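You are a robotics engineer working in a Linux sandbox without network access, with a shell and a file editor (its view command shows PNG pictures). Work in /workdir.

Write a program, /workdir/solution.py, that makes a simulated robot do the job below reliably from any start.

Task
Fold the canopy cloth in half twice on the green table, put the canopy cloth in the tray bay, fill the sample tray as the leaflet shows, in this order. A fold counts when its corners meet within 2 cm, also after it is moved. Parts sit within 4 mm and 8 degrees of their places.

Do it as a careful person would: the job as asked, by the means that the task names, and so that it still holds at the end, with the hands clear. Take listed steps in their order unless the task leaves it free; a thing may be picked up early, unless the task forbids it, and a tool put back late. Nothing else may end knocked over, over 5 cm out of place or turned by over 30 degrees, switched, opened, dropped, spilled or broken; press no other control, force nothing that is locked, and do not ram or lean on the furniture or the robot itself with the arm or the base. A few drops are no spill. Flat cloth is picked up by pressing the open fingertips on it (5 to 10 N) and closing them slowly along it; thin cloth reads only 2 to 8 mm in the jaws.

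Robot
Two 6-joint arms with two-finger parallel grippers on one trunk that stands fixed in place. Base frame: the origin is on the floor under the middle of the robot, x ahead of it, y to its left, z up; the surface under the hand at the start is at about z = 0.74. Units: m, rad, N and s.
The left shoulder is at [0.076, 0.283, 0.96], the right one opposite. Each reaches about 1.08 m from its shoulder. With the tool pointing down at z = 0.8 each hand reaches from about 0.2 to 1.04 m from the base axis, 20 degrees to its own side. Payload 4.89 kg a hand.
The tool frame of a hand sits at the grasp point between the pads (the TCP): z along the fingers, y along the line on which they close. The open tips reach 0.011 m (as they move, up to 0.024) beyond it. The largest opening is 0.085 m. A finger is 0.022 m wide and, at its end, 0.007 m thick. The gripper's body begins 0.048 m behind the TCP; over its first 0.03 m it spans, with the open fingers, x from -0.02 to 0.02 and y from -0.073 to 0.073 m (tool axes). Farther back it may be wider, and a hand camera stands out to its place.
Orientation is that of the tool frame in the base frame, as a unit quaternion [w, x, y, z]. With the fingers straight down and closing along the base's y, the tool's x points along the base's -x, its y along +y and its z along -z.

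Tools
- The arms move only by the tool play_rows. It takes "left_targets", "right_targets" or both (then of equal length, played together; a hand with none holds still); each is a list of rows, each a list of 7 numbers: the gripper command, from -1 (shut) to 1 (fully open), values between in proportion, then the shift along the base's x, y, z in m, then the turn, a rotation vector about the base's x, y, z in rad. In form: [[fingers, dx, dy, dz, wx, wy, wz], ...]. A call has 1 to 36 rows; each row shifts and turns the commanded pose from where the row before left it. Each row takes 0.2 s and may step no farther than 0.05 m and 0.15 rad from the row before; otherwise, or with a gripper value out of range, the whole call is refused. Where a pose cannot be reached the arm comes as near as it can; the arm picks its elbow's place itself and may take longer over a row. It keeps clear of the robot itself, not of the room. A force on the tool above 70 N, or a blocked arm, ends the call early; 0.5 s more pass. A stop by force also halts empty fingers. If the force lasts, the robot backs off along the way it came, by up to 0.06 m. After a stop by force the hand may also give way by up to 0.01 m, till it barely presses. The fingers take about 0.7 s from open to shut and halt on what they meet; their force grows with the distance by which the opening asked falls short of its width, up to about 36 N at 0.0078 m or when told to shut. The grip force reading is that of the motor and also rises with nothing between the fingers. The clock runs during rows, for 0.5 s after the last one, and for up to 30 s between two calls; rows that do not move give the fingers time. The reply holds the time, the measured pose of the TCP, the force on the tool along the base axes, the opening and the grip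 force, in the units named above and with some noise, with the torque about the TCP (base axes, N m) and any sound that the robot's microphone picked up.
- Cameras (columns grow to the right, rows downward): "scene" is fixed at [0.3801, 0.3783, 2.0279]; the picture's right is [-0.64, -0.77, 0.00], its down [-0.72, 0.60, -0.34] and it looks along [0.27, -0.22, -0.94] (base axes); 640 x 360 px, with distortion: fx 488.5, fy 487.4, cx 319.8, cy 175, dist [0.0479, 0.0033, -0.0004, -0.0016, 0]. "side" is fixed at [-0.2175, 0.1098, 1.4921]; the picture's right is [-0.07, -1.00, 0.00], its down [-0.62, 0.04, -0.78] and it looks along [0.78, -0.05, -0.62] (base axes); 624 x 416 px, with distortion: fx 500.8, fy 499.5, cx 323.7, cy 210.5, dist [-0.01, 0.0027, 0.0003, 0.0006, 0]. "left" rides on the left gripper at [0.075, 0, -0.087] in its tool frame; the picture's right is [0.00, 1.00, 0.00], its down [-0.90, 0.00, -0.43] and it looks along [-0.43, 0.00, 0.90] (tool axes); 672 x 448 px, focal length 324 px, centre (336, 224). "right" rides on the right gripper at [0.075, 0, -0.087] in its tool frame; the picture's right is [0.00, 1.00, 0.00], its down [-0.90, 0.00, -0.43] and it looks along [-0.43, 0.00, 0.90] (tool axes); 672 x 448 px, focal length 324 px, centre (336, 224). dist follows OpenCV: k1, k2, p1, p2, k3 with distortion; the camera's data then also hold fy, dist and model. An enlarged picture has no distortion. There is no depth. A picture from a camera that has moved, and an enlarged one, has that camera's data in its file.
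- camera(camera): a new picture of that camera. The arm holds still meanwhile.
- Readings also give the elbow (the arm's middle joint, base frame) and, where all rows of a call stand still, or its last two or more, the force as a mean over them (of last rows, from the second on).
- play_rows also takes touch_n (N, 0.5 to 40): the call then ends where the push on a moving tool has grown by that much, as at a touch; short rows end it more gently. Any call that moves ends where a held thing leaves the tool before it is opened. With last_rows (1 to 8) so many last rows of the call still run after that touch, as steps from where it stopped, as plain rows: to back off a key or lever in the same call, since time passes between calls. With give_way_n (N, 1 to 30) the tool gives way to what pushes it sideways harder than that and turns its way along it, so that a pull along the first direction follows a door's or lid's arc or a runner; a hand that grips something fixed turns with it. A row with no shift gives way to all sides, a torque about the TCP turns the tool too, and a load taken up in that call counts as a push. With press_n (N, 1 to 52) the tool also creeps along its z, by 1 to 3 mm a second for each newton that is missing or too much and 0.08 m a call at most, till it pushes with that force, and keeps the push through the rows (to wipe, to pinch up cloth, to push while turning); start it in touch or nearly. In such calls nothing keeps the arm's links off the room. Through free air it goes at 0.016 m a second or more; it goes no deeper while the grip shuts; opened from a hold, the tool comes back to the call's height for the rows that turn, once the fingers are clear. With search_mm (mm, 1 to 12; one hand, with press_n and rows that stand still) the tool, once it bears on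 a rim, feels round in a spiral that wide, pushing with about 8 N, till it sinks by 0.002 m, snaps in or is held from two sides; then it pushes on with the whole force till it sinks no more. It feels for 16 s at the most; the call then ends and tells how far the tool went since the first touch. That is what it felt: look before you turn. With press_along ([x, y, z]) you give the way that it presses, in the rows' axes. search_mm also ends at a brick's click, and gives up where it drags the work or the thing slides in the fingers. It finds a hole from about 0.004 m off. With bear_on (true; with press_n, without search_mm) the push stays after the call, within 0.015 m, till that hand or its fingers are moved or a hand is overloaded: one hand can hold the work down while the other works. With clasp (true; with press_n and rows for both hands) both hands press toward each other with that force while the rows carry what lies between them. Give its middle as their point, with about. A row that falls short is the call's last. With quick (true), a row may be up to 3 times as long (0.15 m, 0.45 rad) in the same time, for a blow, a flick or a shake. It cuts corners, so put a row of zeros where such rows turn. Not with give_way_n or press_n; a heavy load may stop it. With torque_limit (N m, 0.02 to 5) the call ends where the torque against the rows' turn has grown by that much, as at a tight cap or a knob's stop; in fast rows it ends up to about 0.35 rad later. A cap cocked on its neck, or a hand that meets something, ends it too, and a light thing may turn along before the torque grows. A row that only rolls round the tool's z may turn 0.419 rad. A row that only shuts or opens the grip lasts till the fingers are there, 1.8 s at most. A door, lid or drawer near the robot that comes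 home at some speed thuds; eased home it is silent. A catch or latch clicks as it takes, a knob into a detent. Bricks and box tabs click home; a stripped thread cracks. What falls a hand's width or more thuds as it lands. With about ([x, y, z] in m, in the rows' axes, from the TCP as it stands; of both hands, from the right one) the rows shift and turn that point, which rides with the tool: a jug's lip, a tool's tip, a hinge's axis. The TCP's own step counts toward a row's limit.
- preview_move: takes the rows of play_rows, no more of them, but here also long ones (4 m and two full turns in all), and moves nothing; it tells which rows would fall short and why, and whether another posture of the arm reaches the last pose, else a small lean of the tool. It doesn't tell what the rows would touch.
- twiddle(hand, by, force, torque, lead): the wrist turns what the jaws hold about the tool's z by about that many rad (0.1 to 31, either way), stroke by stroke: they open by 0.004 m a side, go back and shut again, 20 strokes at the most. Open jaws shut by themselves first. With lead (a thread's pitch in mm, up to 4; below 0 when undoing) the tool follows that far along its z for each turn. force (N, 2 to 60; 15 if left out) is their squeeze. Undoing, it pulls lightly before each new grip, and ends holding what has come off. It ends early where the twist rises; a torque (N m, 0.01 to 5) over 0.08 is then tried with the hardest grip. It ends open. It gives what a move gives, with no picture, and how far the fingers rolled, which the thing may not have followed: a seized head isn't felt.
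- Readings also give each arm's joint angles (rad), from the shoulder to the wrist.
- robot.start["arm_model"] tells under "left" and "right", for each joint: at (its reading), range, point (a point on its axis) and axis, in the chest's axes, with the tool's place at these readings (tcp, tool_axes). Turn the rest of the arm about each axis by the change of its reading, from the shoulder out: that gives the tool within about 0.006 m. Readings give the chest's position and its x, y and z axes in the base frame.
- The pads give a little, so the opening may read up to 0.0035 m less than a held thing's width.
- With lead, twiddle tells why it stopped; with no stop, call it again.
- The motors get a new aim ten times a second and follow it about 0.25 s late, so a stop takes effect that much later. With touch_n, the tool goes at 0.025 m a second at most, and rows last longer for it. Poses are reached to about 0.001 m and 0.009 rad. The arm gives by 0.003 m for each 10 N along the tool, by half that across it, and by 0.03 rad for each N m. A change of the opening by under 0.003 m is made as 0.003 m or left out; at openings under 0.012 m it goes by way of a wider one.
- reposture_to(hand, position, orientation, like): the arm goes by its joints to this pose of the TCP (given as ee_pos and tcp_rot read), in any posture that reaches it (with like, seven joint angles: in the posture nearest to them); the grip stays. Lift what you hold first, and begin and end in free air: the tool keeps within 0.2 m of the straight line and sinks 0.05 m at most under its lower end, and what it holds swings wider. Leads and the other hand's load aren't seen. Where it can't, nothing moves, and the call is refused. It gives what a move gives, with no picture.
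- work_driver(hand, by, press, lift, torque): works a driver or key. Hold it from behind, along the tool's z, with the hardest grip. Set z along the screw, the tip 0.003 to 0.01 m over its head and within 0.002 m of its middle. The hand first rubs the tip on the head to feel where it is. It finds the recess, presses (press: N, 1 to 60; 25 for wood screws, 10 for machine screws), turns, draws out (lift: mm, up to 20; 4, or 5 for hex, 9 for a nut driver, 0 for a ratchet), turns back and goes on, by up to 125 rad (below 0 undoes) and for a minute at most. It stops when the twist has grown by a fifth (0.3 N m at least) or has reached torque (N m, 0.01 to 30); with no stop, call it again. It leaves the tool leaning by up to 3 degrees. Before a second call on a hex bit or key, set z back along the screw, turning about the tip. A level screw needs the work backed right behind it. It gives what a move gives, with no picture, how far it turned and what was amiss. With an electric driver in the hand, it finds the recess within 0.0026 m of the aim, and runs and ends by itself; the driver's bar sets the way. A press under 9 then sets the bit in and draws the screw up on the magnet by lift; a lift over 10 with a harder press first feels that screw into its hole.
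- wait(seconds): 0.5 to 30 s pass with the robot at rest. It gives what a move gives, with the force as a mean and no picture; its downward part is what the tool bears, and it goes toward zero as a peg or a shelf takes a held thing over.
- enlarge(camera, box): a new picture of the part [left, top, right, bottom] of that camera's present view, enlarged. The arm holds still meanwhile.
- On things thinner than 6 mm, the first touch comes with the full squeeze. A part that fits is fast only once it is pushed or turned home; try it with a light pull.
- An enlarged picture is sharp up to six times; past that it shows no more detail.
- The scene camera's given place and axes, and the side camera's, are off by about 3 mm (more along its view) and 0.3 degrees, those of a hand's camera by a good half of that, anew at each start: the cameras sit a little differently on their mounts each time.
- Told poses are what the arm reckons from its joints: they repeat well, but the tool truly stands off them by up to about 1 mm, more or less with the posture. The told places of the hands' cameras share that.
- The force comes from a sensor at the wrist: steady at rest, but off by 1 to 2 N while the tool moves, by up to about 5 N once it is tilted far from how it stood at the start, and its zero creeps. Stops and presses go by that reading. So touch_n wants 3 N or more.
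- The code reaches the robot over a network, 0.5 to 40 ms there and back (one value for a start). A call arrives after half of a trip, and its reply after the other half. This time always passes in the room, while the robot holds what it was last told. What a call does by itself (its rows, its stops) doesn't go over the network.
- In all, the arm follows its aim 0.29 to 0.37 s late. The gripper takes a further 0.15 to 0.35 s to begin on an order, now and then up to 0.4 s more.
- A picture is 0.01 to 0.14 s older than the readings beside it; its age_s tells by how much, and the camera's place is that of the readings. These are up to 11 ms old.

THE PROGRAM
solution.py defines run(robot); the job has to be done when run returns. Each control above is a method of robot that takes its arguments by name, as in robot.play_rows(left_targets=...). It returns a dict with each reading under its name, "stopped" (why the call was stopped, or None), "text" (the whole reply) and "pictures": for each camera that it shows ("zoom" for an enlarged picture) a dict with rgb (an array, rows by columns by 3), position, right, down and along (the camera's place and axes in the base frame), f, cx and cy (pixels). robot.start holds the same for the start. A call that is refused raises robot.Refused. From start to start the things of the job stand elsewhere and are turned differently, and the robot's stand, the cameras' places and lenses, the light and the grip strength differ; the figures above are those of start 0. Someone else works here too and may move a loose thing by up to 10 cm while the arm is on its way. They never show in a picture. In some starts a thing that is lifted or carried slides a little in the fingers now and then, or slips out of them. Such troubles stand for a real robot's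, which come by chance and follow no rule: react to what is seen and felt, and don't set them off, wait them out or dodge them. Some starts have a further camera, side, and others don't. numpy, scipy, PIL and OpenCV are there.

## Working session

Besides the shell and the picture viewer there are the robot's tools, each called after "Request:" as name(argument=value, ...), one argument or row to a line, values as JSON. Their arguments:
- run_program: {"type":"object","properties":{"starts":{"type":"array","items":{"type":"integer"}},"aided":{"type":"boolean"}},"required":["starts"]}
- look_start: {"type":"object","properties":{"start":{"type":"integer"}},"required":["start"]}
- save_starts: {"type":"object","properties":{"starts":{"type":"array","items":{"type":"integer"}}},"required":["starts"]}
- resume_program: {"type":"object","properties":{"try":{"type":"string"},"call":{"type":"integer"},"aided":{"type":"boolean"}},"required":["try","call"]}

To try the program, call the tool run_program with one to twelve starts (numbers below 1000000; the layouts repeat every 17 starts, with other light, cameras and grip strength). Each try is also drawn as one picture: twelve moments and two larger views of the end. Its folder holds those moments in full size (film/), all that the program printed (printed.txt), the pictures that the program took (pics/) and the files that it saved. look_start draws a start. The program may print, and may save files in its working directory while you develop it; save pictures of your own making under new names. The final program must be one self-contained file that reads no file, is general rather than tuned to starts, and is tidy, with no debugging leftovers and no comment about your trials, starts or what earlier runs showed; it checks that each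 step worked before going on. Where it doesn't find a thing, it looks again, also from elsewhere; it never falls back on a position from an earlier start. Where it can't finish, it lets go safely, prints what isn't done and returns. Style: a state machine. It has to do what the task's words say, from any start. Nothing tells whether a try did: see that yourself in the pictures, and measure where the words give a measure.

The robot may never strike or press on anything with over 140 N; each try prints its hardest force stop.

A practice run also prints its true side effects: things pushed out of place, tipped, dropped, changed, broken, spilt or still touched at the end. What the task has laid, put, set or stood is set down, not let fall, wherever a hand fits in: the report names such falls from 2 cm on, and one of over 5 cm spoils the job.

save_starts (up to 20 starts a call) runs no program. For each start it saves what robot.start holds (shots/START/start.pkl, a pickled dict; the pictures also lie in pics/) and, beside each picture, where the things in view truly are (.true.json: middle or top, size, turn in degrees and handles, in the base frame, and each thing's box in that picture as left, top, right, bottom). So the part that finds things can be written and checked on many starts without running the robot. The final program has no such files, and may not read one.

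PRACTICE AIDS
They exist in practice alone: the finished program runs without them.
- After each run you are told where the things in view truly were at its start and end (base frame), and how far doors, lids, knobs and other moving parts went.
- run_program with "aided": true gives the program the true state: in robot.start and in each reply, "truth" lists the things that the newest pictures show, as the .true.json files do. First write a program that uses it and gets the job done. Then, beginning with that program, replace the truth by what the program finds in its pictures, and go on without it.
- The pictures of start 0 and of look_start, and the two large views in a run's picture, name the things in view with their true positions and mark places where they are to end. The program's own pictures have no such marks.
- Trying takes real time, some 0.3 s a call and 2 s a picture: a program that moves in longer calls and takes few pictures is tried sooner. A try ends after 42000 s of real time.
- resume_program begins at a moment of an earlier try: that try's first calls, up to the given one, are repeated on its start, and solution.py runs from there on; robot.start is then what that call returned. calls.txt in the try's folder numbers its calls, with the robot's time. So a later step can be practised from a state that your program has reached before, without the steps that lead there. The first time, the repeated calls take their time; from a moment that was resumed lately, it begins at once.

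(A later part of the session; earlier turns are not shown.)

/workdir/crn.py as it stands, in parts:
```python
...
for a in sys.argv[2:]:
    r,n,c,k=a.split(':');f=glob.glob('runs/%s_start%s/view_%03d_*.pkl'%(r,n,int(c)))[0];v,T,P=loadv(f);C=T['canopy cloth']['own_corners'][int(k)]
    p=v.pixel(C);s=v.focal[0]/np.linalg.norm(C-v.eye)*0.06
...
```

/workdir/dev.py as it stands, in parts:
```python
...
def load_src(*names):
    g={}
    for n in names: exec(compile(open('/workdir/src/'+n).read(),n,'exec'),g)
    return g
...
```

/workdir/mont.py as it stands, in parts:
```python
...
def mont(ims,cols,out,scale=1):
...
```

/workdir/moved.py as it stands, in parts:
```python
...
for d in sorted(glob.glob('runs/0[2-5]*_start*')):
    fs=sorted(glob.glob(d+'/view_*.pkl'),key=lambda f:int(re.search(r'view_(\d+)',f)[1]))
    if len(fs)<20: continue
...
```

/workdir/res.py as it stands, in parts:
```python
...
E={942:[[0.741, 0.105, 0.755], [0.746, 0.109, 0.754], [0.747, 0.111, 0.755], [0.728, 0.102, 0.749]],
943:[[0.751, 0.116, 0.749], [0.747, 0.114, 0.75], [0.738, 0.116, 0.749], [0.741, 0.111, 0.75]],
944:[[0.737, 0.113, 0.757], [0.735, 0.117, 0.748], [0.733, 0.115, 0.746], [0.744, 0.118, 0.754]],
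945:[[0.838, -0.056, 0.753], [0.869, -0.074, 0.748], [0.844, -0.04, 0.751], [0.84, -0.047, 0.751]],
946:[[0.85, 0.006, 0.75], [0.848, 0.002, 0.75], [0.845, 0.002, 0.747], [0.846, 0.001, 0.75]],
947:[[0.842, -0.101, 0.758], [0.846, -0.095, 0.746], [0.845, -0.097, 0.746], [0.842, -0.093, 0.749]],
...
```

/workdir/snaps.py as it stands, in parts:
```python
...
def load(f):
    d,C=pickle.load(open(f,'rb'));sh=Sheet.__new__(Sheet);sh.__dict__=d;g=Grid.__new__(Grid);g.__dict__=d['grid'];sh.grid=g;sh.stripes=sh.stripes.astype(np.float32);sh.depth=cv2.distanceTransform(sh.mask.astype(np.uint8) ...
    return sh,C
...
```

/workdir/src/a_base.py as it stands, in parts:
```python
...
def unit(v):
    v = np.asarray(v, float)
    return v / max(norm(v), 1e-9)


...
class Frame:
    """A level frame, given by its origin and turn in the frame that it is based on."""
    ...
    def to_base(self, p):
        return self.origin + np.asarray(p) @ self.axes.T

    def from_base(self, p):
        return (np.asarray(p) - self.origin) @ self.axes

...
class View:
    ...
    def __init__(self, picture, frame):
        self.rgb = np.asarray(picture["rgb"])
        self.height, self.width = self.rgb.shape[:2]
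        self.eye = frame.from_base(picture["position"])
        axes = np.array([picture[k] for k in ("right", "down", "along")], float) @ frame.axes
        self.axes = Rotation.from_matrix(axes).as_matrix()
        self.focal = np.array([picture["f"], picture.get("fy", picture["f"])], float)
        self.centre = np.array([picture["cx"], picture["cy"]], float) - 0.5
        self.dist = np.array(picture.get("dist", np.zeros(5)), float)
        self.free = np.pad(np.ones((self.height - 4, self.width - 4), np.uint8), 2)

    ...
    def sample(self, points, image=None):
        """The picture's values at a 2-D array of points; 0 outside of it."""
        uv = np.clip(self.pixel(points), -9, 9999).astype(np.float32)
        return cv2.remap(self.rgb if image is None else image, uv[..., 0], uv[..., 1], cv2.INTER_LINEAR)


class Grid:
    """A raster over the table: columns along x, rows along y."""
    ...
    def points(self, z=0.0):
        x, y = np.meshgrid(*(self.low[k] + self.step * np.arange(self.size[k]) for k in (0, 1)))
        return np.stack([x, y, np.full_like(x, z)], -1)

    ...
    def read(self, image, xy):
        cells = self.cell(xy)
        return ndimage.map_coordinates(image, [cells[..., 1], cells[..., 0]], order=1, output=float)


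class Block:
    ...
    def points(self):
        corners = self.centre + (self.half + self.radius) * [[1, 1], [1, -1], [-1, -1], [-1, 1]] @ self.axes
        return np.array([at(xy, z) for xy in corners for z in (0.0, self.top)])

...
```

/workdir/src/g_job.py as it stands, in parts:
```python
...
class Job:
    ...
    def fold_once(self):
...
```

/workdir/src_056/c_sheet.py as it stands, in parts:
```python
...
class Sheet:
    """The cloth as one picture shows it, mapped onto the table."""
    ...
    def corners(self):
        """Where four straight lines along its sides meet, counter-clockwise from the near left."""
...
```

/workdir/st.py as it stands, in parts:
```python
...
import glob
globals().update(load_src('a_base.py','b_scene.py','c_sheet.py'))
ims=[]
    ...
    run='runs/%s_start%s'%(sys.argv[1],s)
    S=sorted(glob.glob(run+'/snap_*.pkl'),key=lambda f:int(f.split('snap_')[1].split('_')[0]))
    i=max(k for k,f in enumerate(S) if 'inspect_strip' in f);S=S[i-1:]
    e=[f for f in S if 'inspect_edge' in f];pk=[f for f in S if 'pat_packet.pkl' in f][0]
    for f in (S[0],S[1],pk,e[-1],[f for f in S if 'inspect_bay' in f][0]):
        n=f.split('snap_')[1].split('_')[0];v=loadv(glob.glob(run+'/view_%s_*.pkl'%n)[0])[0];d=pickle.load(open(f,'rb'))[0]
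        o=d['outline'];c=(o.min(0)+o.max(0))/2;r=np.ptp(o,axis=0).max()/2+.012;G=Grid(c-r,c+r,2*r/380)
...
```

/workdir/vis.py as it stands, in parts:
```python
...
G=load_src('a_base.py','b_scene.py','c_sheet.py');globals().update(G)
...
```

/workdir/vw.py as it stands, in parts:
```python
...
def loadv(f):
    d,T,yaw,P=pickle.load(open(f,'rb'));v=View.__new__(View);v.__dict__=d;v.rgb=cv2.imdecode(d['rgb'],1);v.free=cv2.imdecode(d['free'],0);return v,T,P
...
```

```bash
cd /workdir; cat vw.py; sed -n 1,492p src/a_base.py | grep -n -E "^class |^def |    def " | head -100; grep -n -A8 "STATE stow" runs/059_start948/notes.txt | cut -c1-200 | head -30; ls runs/059_start948 | grep view | tail -60 | tr '\n' ' '
```

```text
# vw.py cols scale file... : crops of saved views around the cloth, truth corners numbered
from vis import *
def loadv(f):
    d,T,yaw,P=pickle.load(open(f,'rb'));v=View.__new__(View);v.__dict__=d;v.rgb=cv2.imdecode(d['rgb'],1);v.free=cv2.imdecode(d['free'],0);return v,T,P
if __name__=='__main__':
    ims=[]
    for f in sys.argv[3:]:
        v,T,P=loadv(f);im=v.rgb[...,::-1].copy()
        if 'canopy cloth' in T and 'own_corners' in T['canopy cloth']:
            for k,p in enumerate(v.pixel(T['canopy cloth']['own_corners'])):
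                p=tuple(int(x) for x in p);cv2.circle(im,p,3,(0,0,255),1);cv2.putText(im,str(k),(p[0]+5,p[1]),0,0.5,(0,255,255),1)
        cv2.putText(im,f.split('runs/')[-1][:-4],(5,18),0,0.55,(255,255,0),1);ims.append(im)
    mont(ims,int(sys.argv[1]),'tmp/a.png',float(sys.argv[2]))
22:def norm(v):
26:def unit(v):
31:def wrap(angle, period=2 * np.pi):
35:def heading(v):
39:def toward(angle):
43:def left_of(v):
47:def turned(v, angle):
51:def at(xy, z):
55:def inside(points, size, centre=(0.0, 0.0)):
59:class Frame:
62:    def __init__(self, origin, yaw):
67:    def to_base(self, p):
70:    def from_base(self, p):
73:    def nudged(self, x, y, yaw, z=0.0):
77:class Pose:
84:    def __init__(self, p, yaw, lean=(0.0, 0.0)):
93:    def of(p, rot):
99:    def moved(self, shift):
102:    def backed(self, distance):
105:    def placed(self, p):
108:    def blend(self, other, s):
113:class View:
116:    def __init__(self, picture, frame):
127:    def remounted(self, error):
134:    def _bend(self, n):
142:    def pixel(self, points):
147:    def ray(self, pixels):
155:    def ground(self, pixels, z=0.0):
159:    def shows(self, points):
163:    def frames(self, points):
168:    def without(self, things):
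176:    def box(self, points):
184:    def hide(self, points):
192:    def sample(self, points, image=None):
198:class Grid:
201:    def __init__(self, low, high, step):
205:    def points(self, z=0.0):
209:    def cell(self, xy):
212:    def place(self, cells):
215:    def read(self, image, xy):
220:class Block:
223:    def __init__(self, centre, size, top, yaw=0.0, radius=0.0):
228:    def beside(self, points):
232:    def points(self):
236:    def gap(self, points):
243:def finger_length(opening):
249:def hand_outline(opening):
251:    def skin(profile):
270:class Arm:
275:    def __init__(self, start, hand):
287:    def posture(self, p, axes):
306:    def bearing(self, p):
311:class Rig:
319:    def __init__(self, robot):
328:    def call(self, control, **arguments):
334:    def view(self, camera, box=None):
350:    def wait(self, seconds):
353:    def width(self, hand):
356:    def force(self, hand):
359:    def pose(self, hand):
364:    def tip(self, hand):
368:    def posture(self, hand, pose):
372:    def bearing(self, hand, p):
376:    def reaches(self, hand, pose):
380:    def balls(self, hand, pose, opening):
385:    def room(self, hand, pose, opening=0.0, without=()):
391:    def room_along(self, hand, path):
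397:    def apart(self, poses, opening=0.0):
402:    def tipped(self, hand, tip, yaw, lean=(0.0, 0.0), way=None, opening=0.0, most=1.1):
412:    def facing(self, hand, target, distance, yaw=None, sight=SIGHT, pitch=0.0):
423:    def unwound(self, hand, pose):
428:    def move(self, paths, speed=0.22, turn=0.7, jaws=None, **options):
452:    def insist(self, paths, **options):
457:    def go(self, hand, *poses, jaws=None, **options):
460:    def rest(self, hand):
466:    def make_way(self, hand, pose, jaws=None):
476:    def row(self, hand, shift=(0, 0, 0), spin=(0, 0, 0), jaws=None):
481:    def play(self, rows, **options):
490:    def set_jaws(self, jaws):
365:293 619 STATE stow 
366-294 623 l [-490. -428.  312.] F[ 0. -0. -0.] w85.2 r [ 223. -164.  246.] F[-0. -1.  0.] w85.2 []
367-295 623 TRACK True [ 227.1 -116.4    0. ] -0.36
368-295 623 FRONT -0.33748717182951105 0.14285746 0.021433726 -0.002863717032596469
369-296 627 r [ -22. -371.  129.] F[1. 1. 1.] w85.2 []
370-298 629 r [ -21. -369.    2.] F[1. 1. 2.] w85.2 []
371-299 631 r [ -21. -329.    1.] F[2. 1. 2.] w85.2 []
372-300 634 r [ -22. -329.   37.] F[1. 1. 2.] w85.2 []
373-301 636 r [ -21. -340.    2.] F[1. 3. 8.] w3.1 []
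view_462_right.pkl view_464_right.pkl view_465_right.pkl view_467_right.pkl view_468_right.pkl view_470_right.pkl view_471_right.pkl view_473_right.pkl view_474_right.pkl view_481_right.pkl view_488_right.pkl view_489_right.pkl view_492_right.pkl view_493_right.pkl view_495_right.pkl view_496_right.pkl view_498_right.pkl view_499_right.pkl view_501_right.pkl view_502_right.pkl view_509_right.pkl view_516_right.pkl view_517_right.pkl view_519_right.pkl view_520_right.pkl view_527_right.pkl view_534_right.pkl view_535_right.pkl view_537_right.pkl view_538_right.pkl view_545_right.pkl view_552_right.pkl view_553_right.pkl view_555_right.pkl view_556_right.pkl view_558_right.pkl view_559_right.pkl view_561_right.pkl view_562_right.pkl view_564_right.pkl view_565_right.pkl view_572_right.pkl view_579_right.pkl view_580_right.pkl view_582_right.pkl view_583_right.pkl view_585_right.pkl view_586_right.pkl view_588_right.pkl view_589_right.pkl view_591_right.pkl view_592_right.pkl view_599_right.pkl view_606_right.pkl view_607_right.pkl view_609_right.pkl view_610_right.pkl view_617_right.pkl view_624_right.pkl view_625_right.pkl 
```

```bash
cd /workdir; for r in 052 055 056; do for d in runs/${r}_start*; do echo "== $d"; head -1 $d/printed.txt | sed 's/survey.*//' | python3 -c "
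import sys,re
t=sys.stdin.read()
for m in re.finditer(r'(\S+ \S+ \S+ h3=\S+( h1=\S+)? fold_once.*?)(undo_fold|\$)',t): print('   ',m.group(0).replace('fold_once','F1').replace('fold_again','F2').replace('pat_packet','pp').replace('pat_in_bay','pb')[:260])
"; done; done
```

```text
== runs/052_start816
    0.99/3,2,7,3 SQ9 1.01/3,2,9,2 h3=3.7(2) F1 0.51 [4,7,288] e 0.51 [5,6,285] F2 0.26 [6,7,19] pp 0.26 [5,6,14] e 0.27 [7,8,14] stow 0.27 [6,10,19] 0.27 [5,6,15]
== runs/052_start817
    0.97/7,1,4,3 e0 1.00/3,1,4,3 h3=6.5(4) h1=3.3(2) F1 0.51 [2,5,286] e 0.50 [5,14,284] F2 0.27 [5,9,13] pp 0.27 [4,6,10] e 0.26 [5,6,10] stow 0.27 [4,7,11] 0.27 [5,5,9]
== runs/052_start818
== runs/052_start819
    1.01/4,2,4,2 SQ-5 1.01/4,1,4,2 h3=4.3(3) F1 0.51 [3,8,285] e 0.50 [6,6,283] F2 0.26 [1,6,8] pp 0.26 [1,6,9] e 0.26 [4,6,11] stow 0.27 [3,5,9] 0.27 [2,5,9]
== runs/052_start820
    1.00/4,1,4,5 SQ-5 1.01/4,1,3,4 h3=1.9(1) F1 0.50 [9,17,284] e 0.49 [8,30,280] F2 0.26 [3,6,15] pp 0.26 [3,4,12] e 0.26 [1,6,13] stow 0.27 [2,3,6] 0.27 [2,2,7]
== runs/052_start821
    0.96/7,2,5,4 SQ15 0.99/6,2,4,4 h3=3.6(1) F1 0.50 [14,16,295] e 0.48 [12,17,288] F2 0.26 [7,12,19] pp 0.26 [9,10,20] e 0.27 [10,12,23] stow 0.28 [8,13,26] 0.28 [7,10,25]
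== runs/052_start822
    0.98/8,8,6,5 o1 0.98/7,7,6,5 h3=2.4(1) F1 0.50 [10,13,279] e 0.49 [11,13,270] F2 0.30 [12,14,158] 0.30 s 0.33 s 0.33 P2 0.33 s 0.32 s 0.32 P2 0.57 s 0.54 P2 0.61 TIMEOUT
== runs/052_start823
    0.99/8,2,4,5 SQ5 1.00/6,2,4,4 h3=0.9(1) F1 0.51 [6,6,285] e 0.50 [5,11,284] F2 0.26 [2,4,9] pp 0.27 [4,4,6] e 0.27 [3,5,8] stow 0.27 [4,4,11] 0.27 [2,4,10]
== runs/052_start824
    1.00/7,1,3,2 o0 1.00/9,1,3,1 h3=7.0(5) h1=2.3(1) F1 0.51 [6,6,284] e 0.50 [6,6,284] F2 0.26 [4,4,9] pp 0.26 [4,4,6] e 0.26 [4,5,8] stow 0.27 [5,6,10] 0.27 [4,6,10]
== runs/052_start825
    0.99/6,1,3,9 SQ-12 1.00/5,1,2,9 h3=4.4(3) h1=3.1(2) F1 0.51 [3,9,283] e 0.49 [8,9,278] F2 0.26 [6,6,14] pp 0.26 [6,7,11] e 0.25 [6,7,20] stow 0.27 [4,7,13] 0.27 [5,6,11]
== runs/052_start830
    0.50 P2 0.98/5,2,5,5 h3=3.3(1) F1 0.51 [9,11,285] e 0.50 [10,11,283] F2 0.26 [4,4,9] pp 0.26 [3,4,8] e 0.27 [3,5,10] stow 0.27 [4,5,8] 0.27 [4,5,8]
== runs/052_start831
    0.99/8,3,3,2 SQ6 1.00/8,2,4,2 h3=3.3(2) F1 0.50 [12,17,290] e 0.50 [10,15,285] e 0.50 [10,15,285] F2 0.26 [9,10,16] pp 0.26 [10,10,17] e 0.26 [9,12,16] stow 0.27 [5,10,17] 0.27 [5,9,17]
== runs/055_start918
    0.96/2,2,5,10 o3 0.97/2,2,5,11 h3=7.8(0) h1=2.5(0) F1 0.50 B1.4,6.8 e 0.45 F2 0.45 F2 0.44 F2 0.45 F2 0.44 F2 0.45 F2 0.45 F2 0.45 F2 0.44 F2 0.44 F2 0.44 F2 0.44 F2 0.45 F2 0.45 F2 finish
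== runs/055_start919
    0.94/4,3,4,5 SQ-5 0.97/5,2,3,5 h3=6.5(0) h1=3.4(0) F1 0.49 B5.3,2.5 e 0.49 F2 0.26 pp 0.26 B3.1 e 0.26 stow 0.27 B3.4 
== runs/055_start920
    0.99/1,3,4,4 SQ5 1.01/1,3,4,3 h3=2.7(0) F1 0.52 B3.1,5.4 e 0.47 F2 0.47 F2 0.47 F2 0.47 F2 0.47 F2 0.47 F2 0.47 F2 0.47 F2 0.47 F2 0.47 F2 0.47 F2 0.47 F2 0.47 F2 0.47 F2 finish
== runs/055_start921
    1.01/5,2,1,5 SQ-5 1.02/5,2,2,5 h3=5.4(0) F1 0.52 B4.4,3.2 e 0.50 F2 0.26 pp 0.26 B3.5 e 0.27 stow 0.27 B3.1 
== runs/055_start922
    1.00/2,2,1,1 SQ-7 1.01/2,2,2,2 h3=4.8(0) h1=2.7(0) F1 0.51 B3.8,2.2 e 0.49 F2 0.26 pp 0.27 B3.6 e 0.26 stow 0.27 pb 0.27 B5.7 
== runs/055_start923
    1.02/2,1,4,3 SQ5 1.02/2,1,5,2 h3=4.5(0) F1 0.51 B4.0,2.1 e 0.50 F2 0.25 pp 0.26 B4.4 e 0.25 stow 0.27 B3.7 
== runs/055_start924
    0.99/3,3,8,4 o2 1.00/3,3,7,4 h3=3.9(0) F1 0.51 B0.8,4.2 e 0.51 F2 0.27 pp 0.27 B3.2 e 0.27 stow 0.26 B2.2 
== runs/055_start925
    0.99/5,2,4,9 SQ-18 0.98/4,2,3,9 h3=4.1(0) F1 0.51 B7.6,3.3 e 0.50 F2 0.26 pp 0.26 B8.0 undo_fold
    0.99/3,4,9,4 SQ12 1.01/3,5,10,3 h3=3.1(0) F1 0.51 B3.3,4.9 e 0.51 F2 0.26 pp 0.26 B2.6 e 0.26 stow 0.26 pb 0.27 B4.6 
== runs/055_start926
    0.99/3,6,4,2 SQ-8 1.01/3,6,3,2 h3=5.5(0) F1 0.51 B4.6,1.6 e 0.51 F2 0.26 pp 0.26 B4.6 e 0.26 stow 0.27 B4.4 
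== runs/055_start927
    1.02/7,1,4,3 o0 1.01/7,1,3,3 h3=3.2(0) F1 0.51 B2.4,1.8 e 0.50 F2 0.26 pp 0.26 B2.7 e 0.25 stow 0.27 B3.4 
== runs/055_start928
    0.98/8,2,4,2 o0 0.98/7,1,4,3 h3=5.1(0) F1 0.51 B4.5,4.0 e 0.51 F2 0.27 pp 0.27 B3.3 e 0.27 stow 0.28 pb 0.28 B3.4 
== runs/055_start929
    0.98/2,12,9,8 SQ-7 0.98/3,12,9,8 h3=8.9(0) h1=6.7(0) F1 0.51 B10.4,3.4 undo_fold
    0.99/3,9,5,3 SQ6 0.99/3,9,5,3 h3=2.0(0) F1 0.51 B4.8,6.9 e 0.50 F2 0.27 pp 0.26 B3.6 e 0.26 stow 0.27 pb 0.27 B11.0 
== runs/056_start930
    1.00/6,3,3,4 SQ8 1.00/4,3,3,4 h3=2.6(0) F1 0.51 B2.8,5.0 e 0.50 F2 0.27 pp 0.27 B2.4 e 0.27 stow 0.27 B4.6 
== runs/056_start931
    1.00/3,3,4,5 SQ-12 1.01/2,3,4,5 h3=11.7(0) h1=3.4(0) F1 0.51 B3.4,3.9 e 0.51 F2 0.27 pp 0.27 B7.4 undo_fold
    0.99/2,6,3,4 SQ-6 0.99/2,6,3,4 h3=4.2(0) F1 0.51 B3.2,5.4 e 0.51 F2 0.26 pp 0.26 B3.3 e 0.26 stow 0.27 pb 0.27 B5.2 
== runs/056_start932
    0.99/4,3,9,2 e2 1.00/4,2,4,2 h3=5.3(0) F1 0.52 B2.7,1.5 e 0.51 F2 0.27 pp 0.27 B2.5 e 0.27 stow 0.27 pb 0.27 B5.3 
== runs/056_start933
    0.99/3,5,4,4 SQ-8 0.98/3,6,4,4 h3=3.5(0) F1 0.51 B2.7,6.5 e 0.50 F2 0.26 pp 0.26 B3.7 e 0.26 stow 0.27 pb 0.27 B4.1 
== runs/056_start934
    0.99/11,2,4,4 SQ8 1.01/11,3,4,4 h3=2.4(0) F1 0.51 B1.9,1.6 e 0.50 F2 0.26 pp 0.27 B3.6 e 0.26 stow 0.27 pb 0.27 B5.3 
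== runs/056_start935
    0.63 P2 1.00/3,6,3,4 h3=3.1(0) F1 0.51 B2.4,6.7 e 0.50 F2 0.26 pp 0.26 B8.2 undo_fold
    0.99/6,1,3,4 SQ5 1.00/6,2,3,4 h3=2.7(0) F1 0.51 B4.9,1.7 e 0.50 F2 0.26 pp 0.26 B5.1 e 0.26 stow 0.27 pb 0.27 B6.4 
== runs/056_start936
    0.66 P2 1.02/2,4,4,2 h3=4.3(0) F1 0.52 B4.2,1.5 e 0.52 F2 0.26 pp 0.26 B3.2 e 0.26 stow 0.27 B2.7 
== runs/056_start937
    0.98/2,9,6,3 SQ5 0.98/1,7,6,2 h3=2.4(0) F1 0.50 B2.0,3.7 e 0.50 F2 0.27 pp 0.27 B2.9 e 0.27 stow 0.26 pb 0.26 B4.9 undo_fold
    0.97/3,7,3,5 o1 0.97/3,9,3,5 h3=4.6(0) h1=3.4(0) F1 0.51 B2.5,6.0 e 0.50 F2 0.29 0.29 s 0.32 s 0.32 P2 0.22 P2 0.37 s 0.34 s 0.35 P2 0.33 s 0.34 P2 0.30 s 0.31 P2 0.92/14,4,17,10 e0 0.92/7,4,17,13 e2 0.94/7,4,9,11 e3 0.94/7,4,9,11 r2 0.93/8,4,13,11 r3 0.93/7,4
== runs/056_start938
    0.99/2,1,10,5 e2 1.00/2,1,4,5 h3=2.5(0) F1 0.53 0.53 s 0.53 miss 0.51 P2 0.56 s 0.57 P2 0.58 s 0.69 s 0.58 P2 0.97/5,11,17,4 e1 0.97/5,2,16,4 e2 0.97/5,2,8,4 o2 0.98/5,2,5,4 SQ-8 0.99/4,2,4,4 h3=9.3(0) h1=6.2(0) FLIP 0.63 P2 0.99/7,3,8,5 e0 0.99/4,3,7,5 e2 1.0
    1.00/4,11,4,4 SQ7 1.01/4,11,5,3 h3=4.5(0) F1 0.51 B4.5,4.8 e 0.50 F2 0.26 pp 0.27 B4.1 e 0.27 stow 0.27 pb 0.27 B6.4 
== runs/056_start939
    1.00/3,4,5,2 SQ-7 1.00/3,4,5,2 h3=3.8(0) F1 0.51 B3.0,4.3 e 0.51 F2 0.27 pp 0.27 B2.7 e 0.27 stow 0.25 pb 0.25 undo_fold
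    1.00/2,8,4,2 SQ9 1.01/2,8,4,2 h3=4.2(0) F1 0.51 B1.8,5.0 e 0.50 F2 0.27 pp 0.27 B3.0 e 0.27 stow 0.28 pb 0.28 B5.0 
== runs/056_start940
    1.00/9,2,2,2 SQ12 0.99/8,2,2,3 h3=2.8(0) F1 0.51 B2.3,4.0 e 0.49 F2 0.26 pp 0.27 B3.4 e 0.27 stow 0.27 pb 0.27 B6.4 
== runs/056_start941
    0.98/2,4,9,5 SQ7 1.00/3,4,9,5 h3=2.5(0) F1 0.51 B4.7,8.0 e 0.51 F2 0.26 pp 0.26 B3.9 e 0.26 stow 0.24 pb 0.24 B6.0 
```

```bash
cd /workdir; diff <(sed -n '1,/^# -*.* the parts\|^class Kind/p' runs/056_start930/solution.py) <(sed -n '1,/^# -*.* the parts\|^class Kind/p' runs/059_start942/solution.py) | head -120; sed -n 311,492p src/a_base.py
```

```text
485c485,486
<             if self.call("play_rows", **part, **options)["stopped"]:
---
>             reply = self.call("play_rows", **part, **options)
>             if reply["stopped"] or "out of reach" in reply["text"]:
1583d1583
<     OVERHANG = 0.022
1605a1606,1609
>     def _wanted_overhang(self):
>         """More for the packet than for the strip, as the ends of four layers differ more."""
>         return 0.022 if self.depth > 0.75 * SIDE else 0.026
> 
1607c1611
<         return np.array([self.x, self.front - self.OVERHANG + self.depth / 2])
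---
>         return np.array([self.x, self.front - self._wanted_overhang() + self.depth / 2])
1613c1617
<         errors = [self.overhang(sheet) - self.OVERHANG + 0.001, sheet.corners()[:, 0].mean() - self.x, sheet.slant()]
---
>         errors = [self.overhang(sheet) - self._wanted_overhang() + 0.001, sheet.corners()[:, 0].mean() - self.x, sheet.slant()]
class Rig:
    """Moves and pictures, in the frame of the work place."""

    STRETCH = 0.978
    PITCH = 4.68
    ROLL = 2.9
    FLOORS = ("table", "plate")

    def __init__(self, robot):
        self.robot = robot
        self.last = robot.start
        self.arms = {hand: Arm(robot.start, hand) for hand in HANDS}
        self.jaws = {hand: JAW_MAX for hand in HANDS}
        self.frame = Frame([0, 0, 0], 0)
        self.mounts = {hand: np.zeros(6) for hand in HANDS}
        self.blocks = {}

    def call(self, control, **arguments):
        reply = getattr(self.robot, control)(**arguments)
        if "left_ee_pos" in reply:
            self.last = reply
        return reply

    def view(self, camera, box=None):
        """A new picture, or that part of it enlarged."""
        if box is None:
            picture = self.call("camera", camera=camera)["pictures"][camera]
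        else:
            picture = self.call("enlarge", camera=camera, box=[int(round(v)) for v in box])["pictures"]["zoom"]
        view = View(picture, self.frame)
        if camera in HANDS:
            pose = self.pose(camera)
            fingers, body = hand_outline(self.width(camera))
            for part in (fingers, body[body[:, 0] < 0.02]):
                for side in (-1, 1):
                    view.hide(pose.p + part[part[:, 1] * side >= 0] @ pose.axes.T)
            view = view.remounted(self.mounts[camera])
        return view

    def wait(self, seconds):
        self.call("wait", seconds=seconds)

    def width(self, hand):
        return self.last[hand + "_width"]

    def force(self, hand):
        return np.array(self.last[hand + "_contact_force"]) @ self.frame.axes

    def pose(self, hand):
        w, x, y, z = self.last[hand + "_tcp_rot"]
        rot = Rotation.from_euler("z", -self.frame.yaw) * Rotation.from_quat([x, y, z, w])
        return Pose.of(self.frame.from_base(self.last[hand + "_ee_pos"]), rot)

    def tip(self, hand):
        pose = self.pose(hand)
        return pose.p + finger_length(self.width(hand)) * pose.axes[:, 2]

    def posture(self, hand, pose):
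        posture = self.arms[hand].posture(self.frame.to_base(pose.p), self.frame.axes @ pose.axes)
        return posture._replace(spine=self.frame.from_base(posture.spine))

    def bearing(self, hand, p):
        """The yaw at which the hand at p has its camera toward the arm."""
        return self.arms[hand].bearing(self.frame.to_base(p)) - self.frame.yaw

    def reaches(self, hand, pose):
        posture = self.posture(hand, pose)
        return posture.stretch <= self.STRETCH and posture.pitch <= self.PITCH and abs(posture.roll) <= self.ROLL

    def balls(self, hand, pose, opening):
        """Middles and radii of balls that stand for the arm, the hand and, last, the fingers."""
        fingers, body = (pose.p + points @ pose.axes.T for points in hand_outline(opening))
        return np.vstack([self.posture(hand, pose).spine, body, fingers]), np.pad(Arm.THICK, (0, len(body) + len(fingers)))

    def room(self, hand, pose, opening=0.0, without=()):
        """The least gap between the hand or its arm and the known things; fingers may touch what is worked on."""
        (points, thick), fingers = self.balls(hand, pose, opening), len(hand_outline(opening)[0])
        return min((float((block.gap(points) - thick)[:-fingers if name in self.FLOORS else None].min())
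                    for name, block in self.blocks.items() if name not in without), default=1.0)

    def room_along(self, hand, path):
        """The least room on the way from where the hand is through these poses."""
        poses = [self.unwound(hand, pose) for pose in [self.pose(hand), *path]]
        return min(self.room(hand, a.blend(b, s), self.jaws[hand])
                   for a, b in zip(poses, poses[1:]) for s in np.linspace(0.1, 1, 10))

    def apart(self, poses, opening=0.0):
        """The least gap between the two arms at these poses."""
        (left, thick), (right, _) = (self.balls(hand, poses[hand], opening) for hand in HANDS)
        return float((np.linalg.norm(left[:, None] - right, axis=-1) - thick[:, None] - thick).min())

    def tipped(self, hand, tip, yaw, lean=(0.0, 0.0), way=None, opening=0.0, most=1.1):
        """The pose with the fingertips at tip that leans no farther along way than the reach needs, or None."""
        way = toward(self.bearing(hand, tip)) if way is None else way
        for more in np.arange(0.0, most, 0.04):
            pose = Pose(tip, yaw, np.asarray(lean) + more * way)
            pose = pose.moved(-finger_length(opening) * pose.axes[:, 2])
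            if self.reaches(hand, pose):
                return pose
        return None

    def facing(self, hand, target, distance, yaw=None, sight=SIGHT, pitch=0.0):
        """The steepest pose from which the hand's camera has the target along sight, in the tool's axes."""
        way = self.bearing(hand, target)
        yaw = way if yaw is None else yaw
        for lean in np.arange(0.0, 1.1, 0.05):
            pose = Pose(target, yaw, pitch * toward(yaw) + lean * toward(way))
            pose = pose.moved(-pose.axes @ (LENS + distance * sight))
            if self.reaches(hand, pose):
                break
        return pose

    def unwound(self, hand, pose):
        """The pose with its yaw counted the way that the wrist can roll."""
        bearing = self.bearing(hand, pose.p)
        return Pose(pose.p, bearing + wrap(pose.yaw - bearing), pose.lean)

    def move(self, paths, speed=0.22, turn=0.7, jaws=None, **options):
        """Takes each hand through its list of poses, both in step; True unless it was stopped."""
        for hand, opening in (jaws or {}).items():
            self.jaws[hand] = opening
        paths = {hand: [self.unwound(hand, pose) for pose in [self.pose(hand)] + list(path)]
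                 for hand, path in paths.items()}
        legs = len(next(iter(paths.values()))) - 1
        spans = [max(max(norm(p[k + 1].p - p[k].p) / speed,
                         (abs(p[k + 1].yaw - p[k].yaw) + norm(p[k + 1].lean - p[k].lean)) / turn, 1e-6)
                     for p in paths.values()) for k in range(legs)]
        ends = np.concatenate([[0], np.cumsum(spans)])
        count = int(np.ceil(ends[-1] / 0.2))
        pace = np.ones(count) if count < 3 else np.array([0.35, 0.75] + [1.0] * (count - 2) + [0.7, 0.3])
        marks = np.interp(np.cumsum(pace) / pace.sum() * ends[-1], ends, np.arange(legs + 1))
        rows = {}
        for hand, path in paths.items():
            poses = [path[0]]
            for mark in marks:
                k = min(int(mark), legs - 1)
                poses.append(path[k].blend(path[k + 1], mark - k))
            rows[hand] = [self.row(hand, b.p - a.p, (b.rot * a.rot.inv()).as_rotvec())
                          for a, b in zip(poses, poses[1:])]
        return self.play(rows, **options)

    def insist(self, paths, **options):
        """A move that goes on to its last poses if it was stopped only because something left a hand."""
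        if not self.move(paths, **options) and "left the tool" in self.last["text"]:
            self.move({hand: path[-1:] for hand, path in paths.items()}, **options)

    def go(self, hand, *poses, jaws=None, **options):
        return self.move({hand: poses}, jaws=None if jaws is None else {hand: jaws}, **options)

    def rest(self, hand):
        """A pose in which the hand is out of the other's way."""
        root = self.frame.from_base(self.arms[hand].root)[:2]
        p = at(root + 0.48 * unit([0.6 * OUTWARD[hand], -0.15] - root), 0.3)
        return self.tipped(hand, p, self.bearing(hand, p))

    def make_way(self, hand, pose, jaws=None):
        """Takes the hand to a pose in free air, and the other hand to its rest."""
        other = HANDS[hand == "left"]
        paths = {hand: [pose]}
        if norm(self.pose(other).p - self.rest(other).p) > 0.02:
            paths[other] = [self.rest(other)]
            if norm((self.pose(other).p - pose.p)[:2]) < 0.25:
                self.move({other: paths.pop(other)})
        return self.move(paths, jaws=None if jaws is None else {hand: jaws})

    def row(self, hand, shift=(0, 0, 0), spin=(0, 0, 0), jaws=None):
        opening = self.jaws[hand] if jaws is None else jaws
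        command = np.clip(2 * opening / JAW_MAX - 1, -1, 1)
        return [float(v) for v in (command, *self.frame.axes @ shift, *self.frame.axes @ spin)]

    def play(self, rows, **options):
        count = len(next(iter(rows.values())))
        for first in range(0, count, 36):
            part = {hand + "_targets": r[first:first + 36] for hand, r in rows.items()}
            reply = self.call("play_rows", **part, **options)
            if reply["stopped"] or "out of reach" in reply["text"]:
                return False
        return True

    def set_jaws(self, jaws):
        self.jaws.update(jaws)
        self.play({hand: [self.row(hand)] for hand in jaws})
```

```bash
cd /workdir; for r in 056 059; do echo $r; grep -h "  !" runs/${r}_start*/notes.txt | sed 's/^[0-9]* [0-9]* *//; s/[-0-9.]\+/N/g' | sort | uniq -c | sort -rn | head -8 | cut -c1-220; done
cat > pkv.py <<'E'
# pkv.py TAG size scale run... : crops at the free corner of each packet
from vw import *
import glob
globals().update(load_src('a_base.py','b_scene.py','c_sheet.py'))
ims=[]
tag=sys.argv[1];px=int(sys.argv[2]);cols=int(sys.argv[3])
for pat in sys.argv[4:]:
  for run in sorted(glob.glob('runs/'+pat)):
    S=sorted(glob.glob(run+'/snap_*%s.pkl'%tag),key=lambda f:int(f.split('snap_')[1].split('_')[0]))
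    for f in S:
        n=f.split('snap_')[1].split('_')[0];v=loadv(glob.glob(run+'/view_%s_*.pkl'%n)[0])[0];d=pickle.load(open(f,'rb'))[0]
        o=d['outline'];c=(o.min(0)+o.max(0))/2;r=.088;G=Grid(c-r,c+r,2*r/(px+2))
        im=np.uint8(v.sample(G.points(.004),v.rgb.astype(np.float32)))[::-1,:,::-1][:px,:px];im=np.uint8(255*(im/255)**.75).copy();cv2.putText(im,run[-3:]+' '+n,(5,15),0,.5,(0,255,255),1);ims.append(im)
mont(ims,cols,'tmp/a.png',1)
E
python pkv.py -pat_packet 250 7 '056*' '059*'
```

```text
056
     26 ! stopped in row N (left hand): the held thing left the tool; the commanded pose is now the measured one
      7 ! the right tool went since the first touch: [N, N, N]
      5 ! stopped in row N (right hand): the held thing left the tool; the commanded pose is now the measured one
      3 ! stopped in row N (right hand): it sank and bears again, or is held from two sides; the commanded pose is now the measured one
      3 ! right hand out of reach, approached as far as the arm can: row N (row N: joint N at its end (N is at the shoulder); short by N m and N rad)
      1 ! left hand out of reach, approached as far as the arm can: row N (row N: joint N at its end (N is at the shoulder); short by N m and N rad)
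059
     25 ! stopped in row N (left hand): the held thing left the tool; the commanded pose is now the measured one
      9 ! stopped in row N (right hand): the held thing left the tool; the commanded pose is now the measured one
```

View /workdir/tmp/a.png

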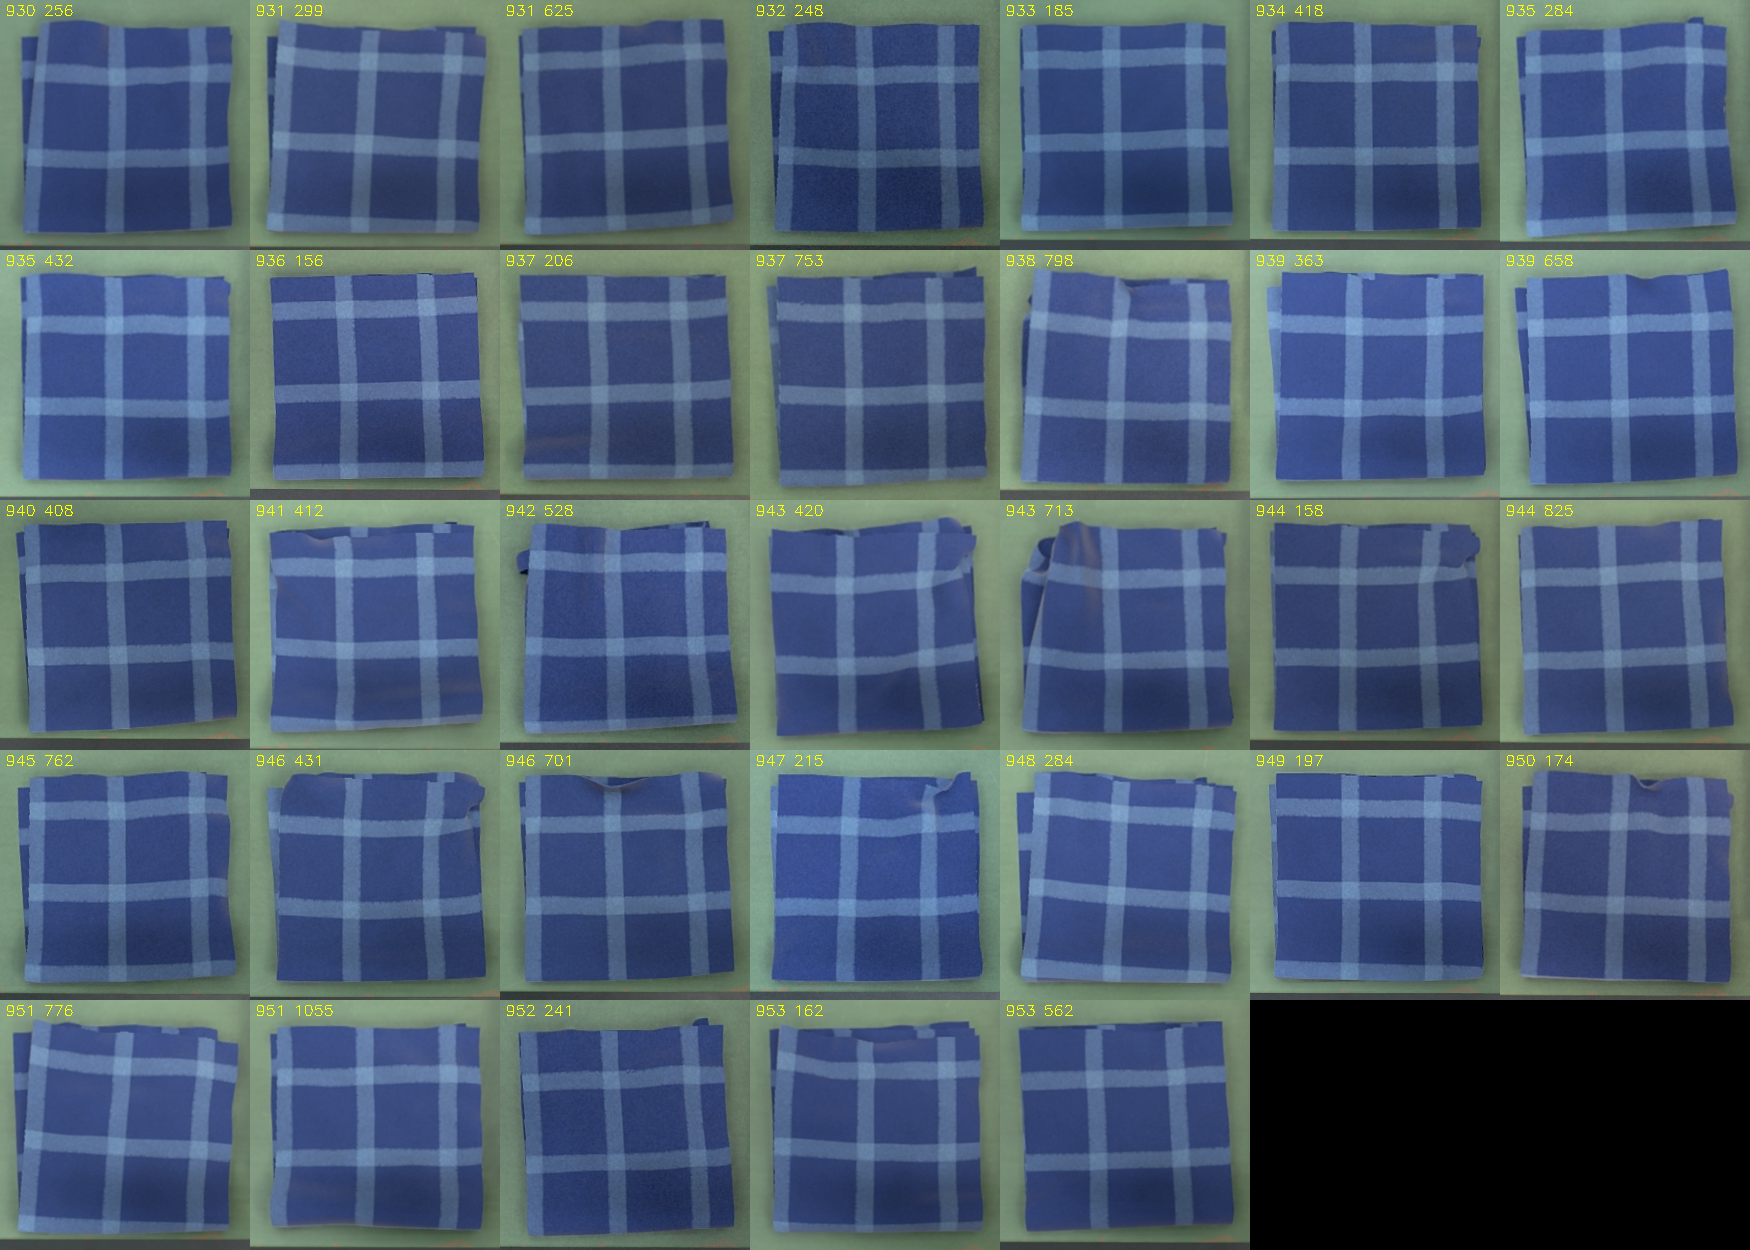

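```bash
cd /workdir; cat > sc.py <<'E'
# sc.py pat... : the strip's two free corners (B = still half, C = moving half), enlarged
from vw import *
import glob
globals().update(load_src('a_base.py','b_scene.py','c_sheet.py'))
def sheet(f):
    d=pickle.load(open(f,'rb'))[0];s=Sheet.__new__(Sheet);s.__dict__=d;g=Grid.__new__(Grid);g.__dict__=d['grid'];s.grid=g
    s.stripes=s.stripes.astype(np.float32);s.depth=cv2.distanceTransform(s.mask.astype(np.uint8), cv2.DIST_L2, 5) * g.step;return s
def num(f): return int(f.split('snap_')[1].split('_')[0])
def crop(v,c,r,px,txt,z=.004):
    G=Grid(c-r,c+r,2*r/(px+2));im=np.uint8(v.sample(G.points(z),v.rgb.astype(np.float32)))[::-1,:,::-1][:px,:px];im=np.uint8(255*(im/255)**.75).copy();cv2.putText(im,txt,(5,15),0,.5,(0,255,255),1);return im
if __name__=='__main__':
  ims=[]
  for pat in sys.argv[1:]:
    for run in sorted(glob.glob('runs/'+pat)):
        S=sorted(glob.glob(run+'/snap_*.pkl'),key=num)
        f=[f for f in S if 'inspect_strip' in f][-1];s=sheet(f);v=loadv(glob.glob(run+'/view_%03d_*.pkl'%num(f))[0])[0]
        t=open(run+'/printed.txt').readline();near='h1=' in t[:t.rfind('fold_once')].split()[-1]
        C=s.corners()
        for nm,k in zip('BC',(3,2) if near else (1,0)):
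            ims.append(crop(v,C[k]+0.035*unit(C.mean(0)-C[k]),.045,280,run[-3:]+' '+nm))
  mont(ims,6,'tmp/a.png',1)
E
python sc.py '059*'
```

```text
(no output)
```

View /workdir/tmp/a.png

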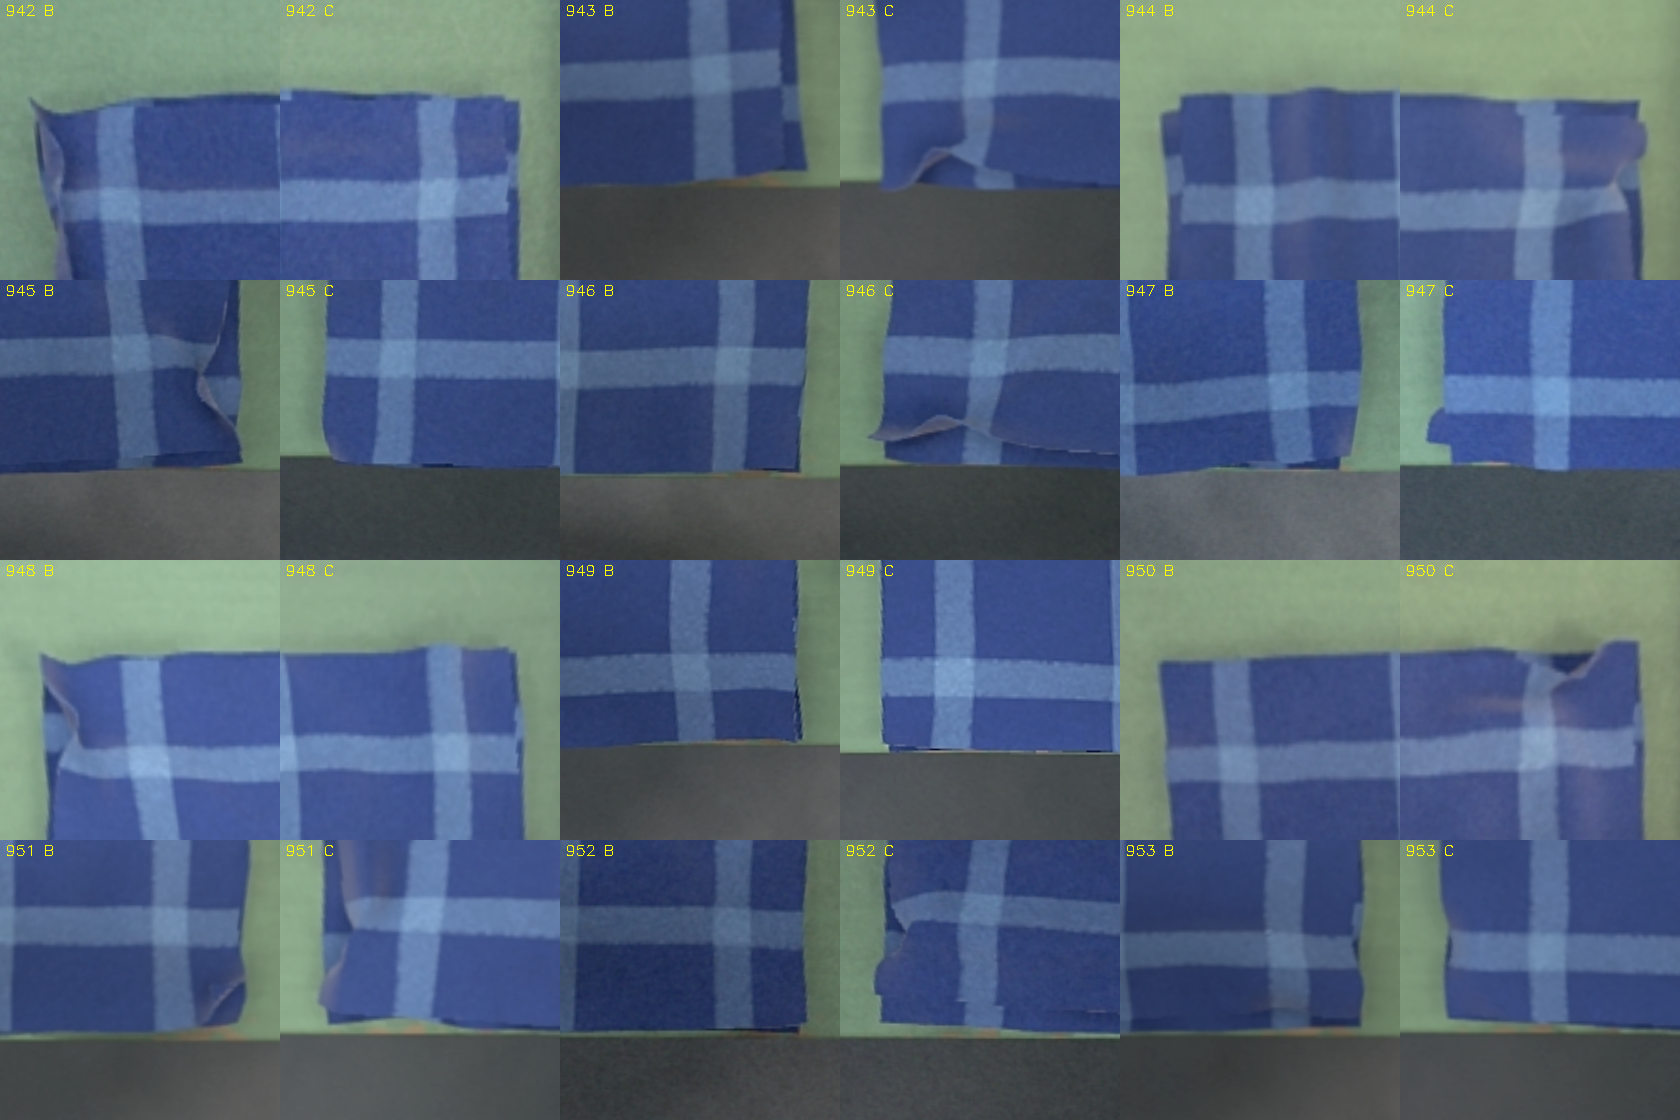

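```bash
cd /workdir
ls runs/059_start948/pics | head -5; cat runs/059_start948/end.txt; cat > sd.py <<'E'
from sc import *
import json
from res import E
ims=[]
for sn in sys.argv[1:]:
    run='runs/059_start'+sn
    S=sorted(glob.glob(run+'/snap_*.pkl'),key=num);i=max(k for k,f in enumerate(S) if 'inspect_strip' in f);S=S[i:]
    V=sorted(glob.glob(run+'/view_*.pkl'),key=lambda f:int(f.split('view_')[1].split('_')[0]));vn=[int(f.split('view_')[1].split('_')[0]) for f in V]
    gv=lambda n:loadv(V[vn.index(n)])[0]
    j=[k for k,f in enumerate(S) if 'inspect_packet.pkl' in f][0]
    e=S[j-1];s=sheet(e);ims.append(crop(gv(num(e)),s.corners()[2]-.025,.04,300,sn+' edge'))
    l=open(run+'/end.txt').readlines()[-1];o=np.array(l.split('[')[2].split(']')[0].split(),float)[:2]/1000
    v=loadv(V[vn.index(num(S[j]))-1])[0];im=crop(v,o-.025,.04,300,'end');cv2.circle(im,(int(300*65/80),int(300*15/80)),3,(0,0,255),1);ims.append(im)
    for f in S[j:j+2]:
        im=crop(gv(num(f)),o-.025,.04,300,'pk');cv2.circle(im,(int(300*65/80),int(300*15/80)),3,(0,0,255),1);ims.append(im)
    e=[f for f in S if 'inspect_edge' in f][-1];ims.append(crop(gv(num(e)),sheet(e).corners()[0]+.025,.04,300,'')[::-1,::-1].copy())
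    f=[f for f in S if 'inspect_bay' in f][-1];v=gv(num(f));c=sheet(f).corners()[0]+.025;im=crop(v,c,.04,300,'',.01)
    d,T,yaw,P=pickle.load(open(V[-1],'rb'));js=json.load(open(sorted(glob.glob(run+'/pics/*.json'),key=lambda f:int(f.split('/')[-1].split('_')[0]))[-1]))
    R=Frame([0,0,0],yaw);F=Frame(np.array(js['position'])-R.to_base(d['eye']),yaw)
    im=im[::-1,::-1].copy()
    for k,p in enumerate(F.from_base(np.array(E[int(sn)]))):
        q=(int(150-(p[0]-c[0])/.08*300),int(150+(p[1]-c[1])/.08*300));cv2.circle(im,q,3,(0,0,255),1);cv2.putText(im,'%d:%d'%(k,E[int(sn)][k][2]*1000-745),(q[0]-30,q[1]),0,.4,(0,255,255),1)
    ims.append(im)
mont(ims,6,'tmp/a.png',1)
E
python sd.py 942 945 948 951
```

```text
000_left.json
000_left.png
000_right.json
000_right.png
000_scene.json
END [-0.  6.  0.] [  10. -182.    0.] 0.02
```

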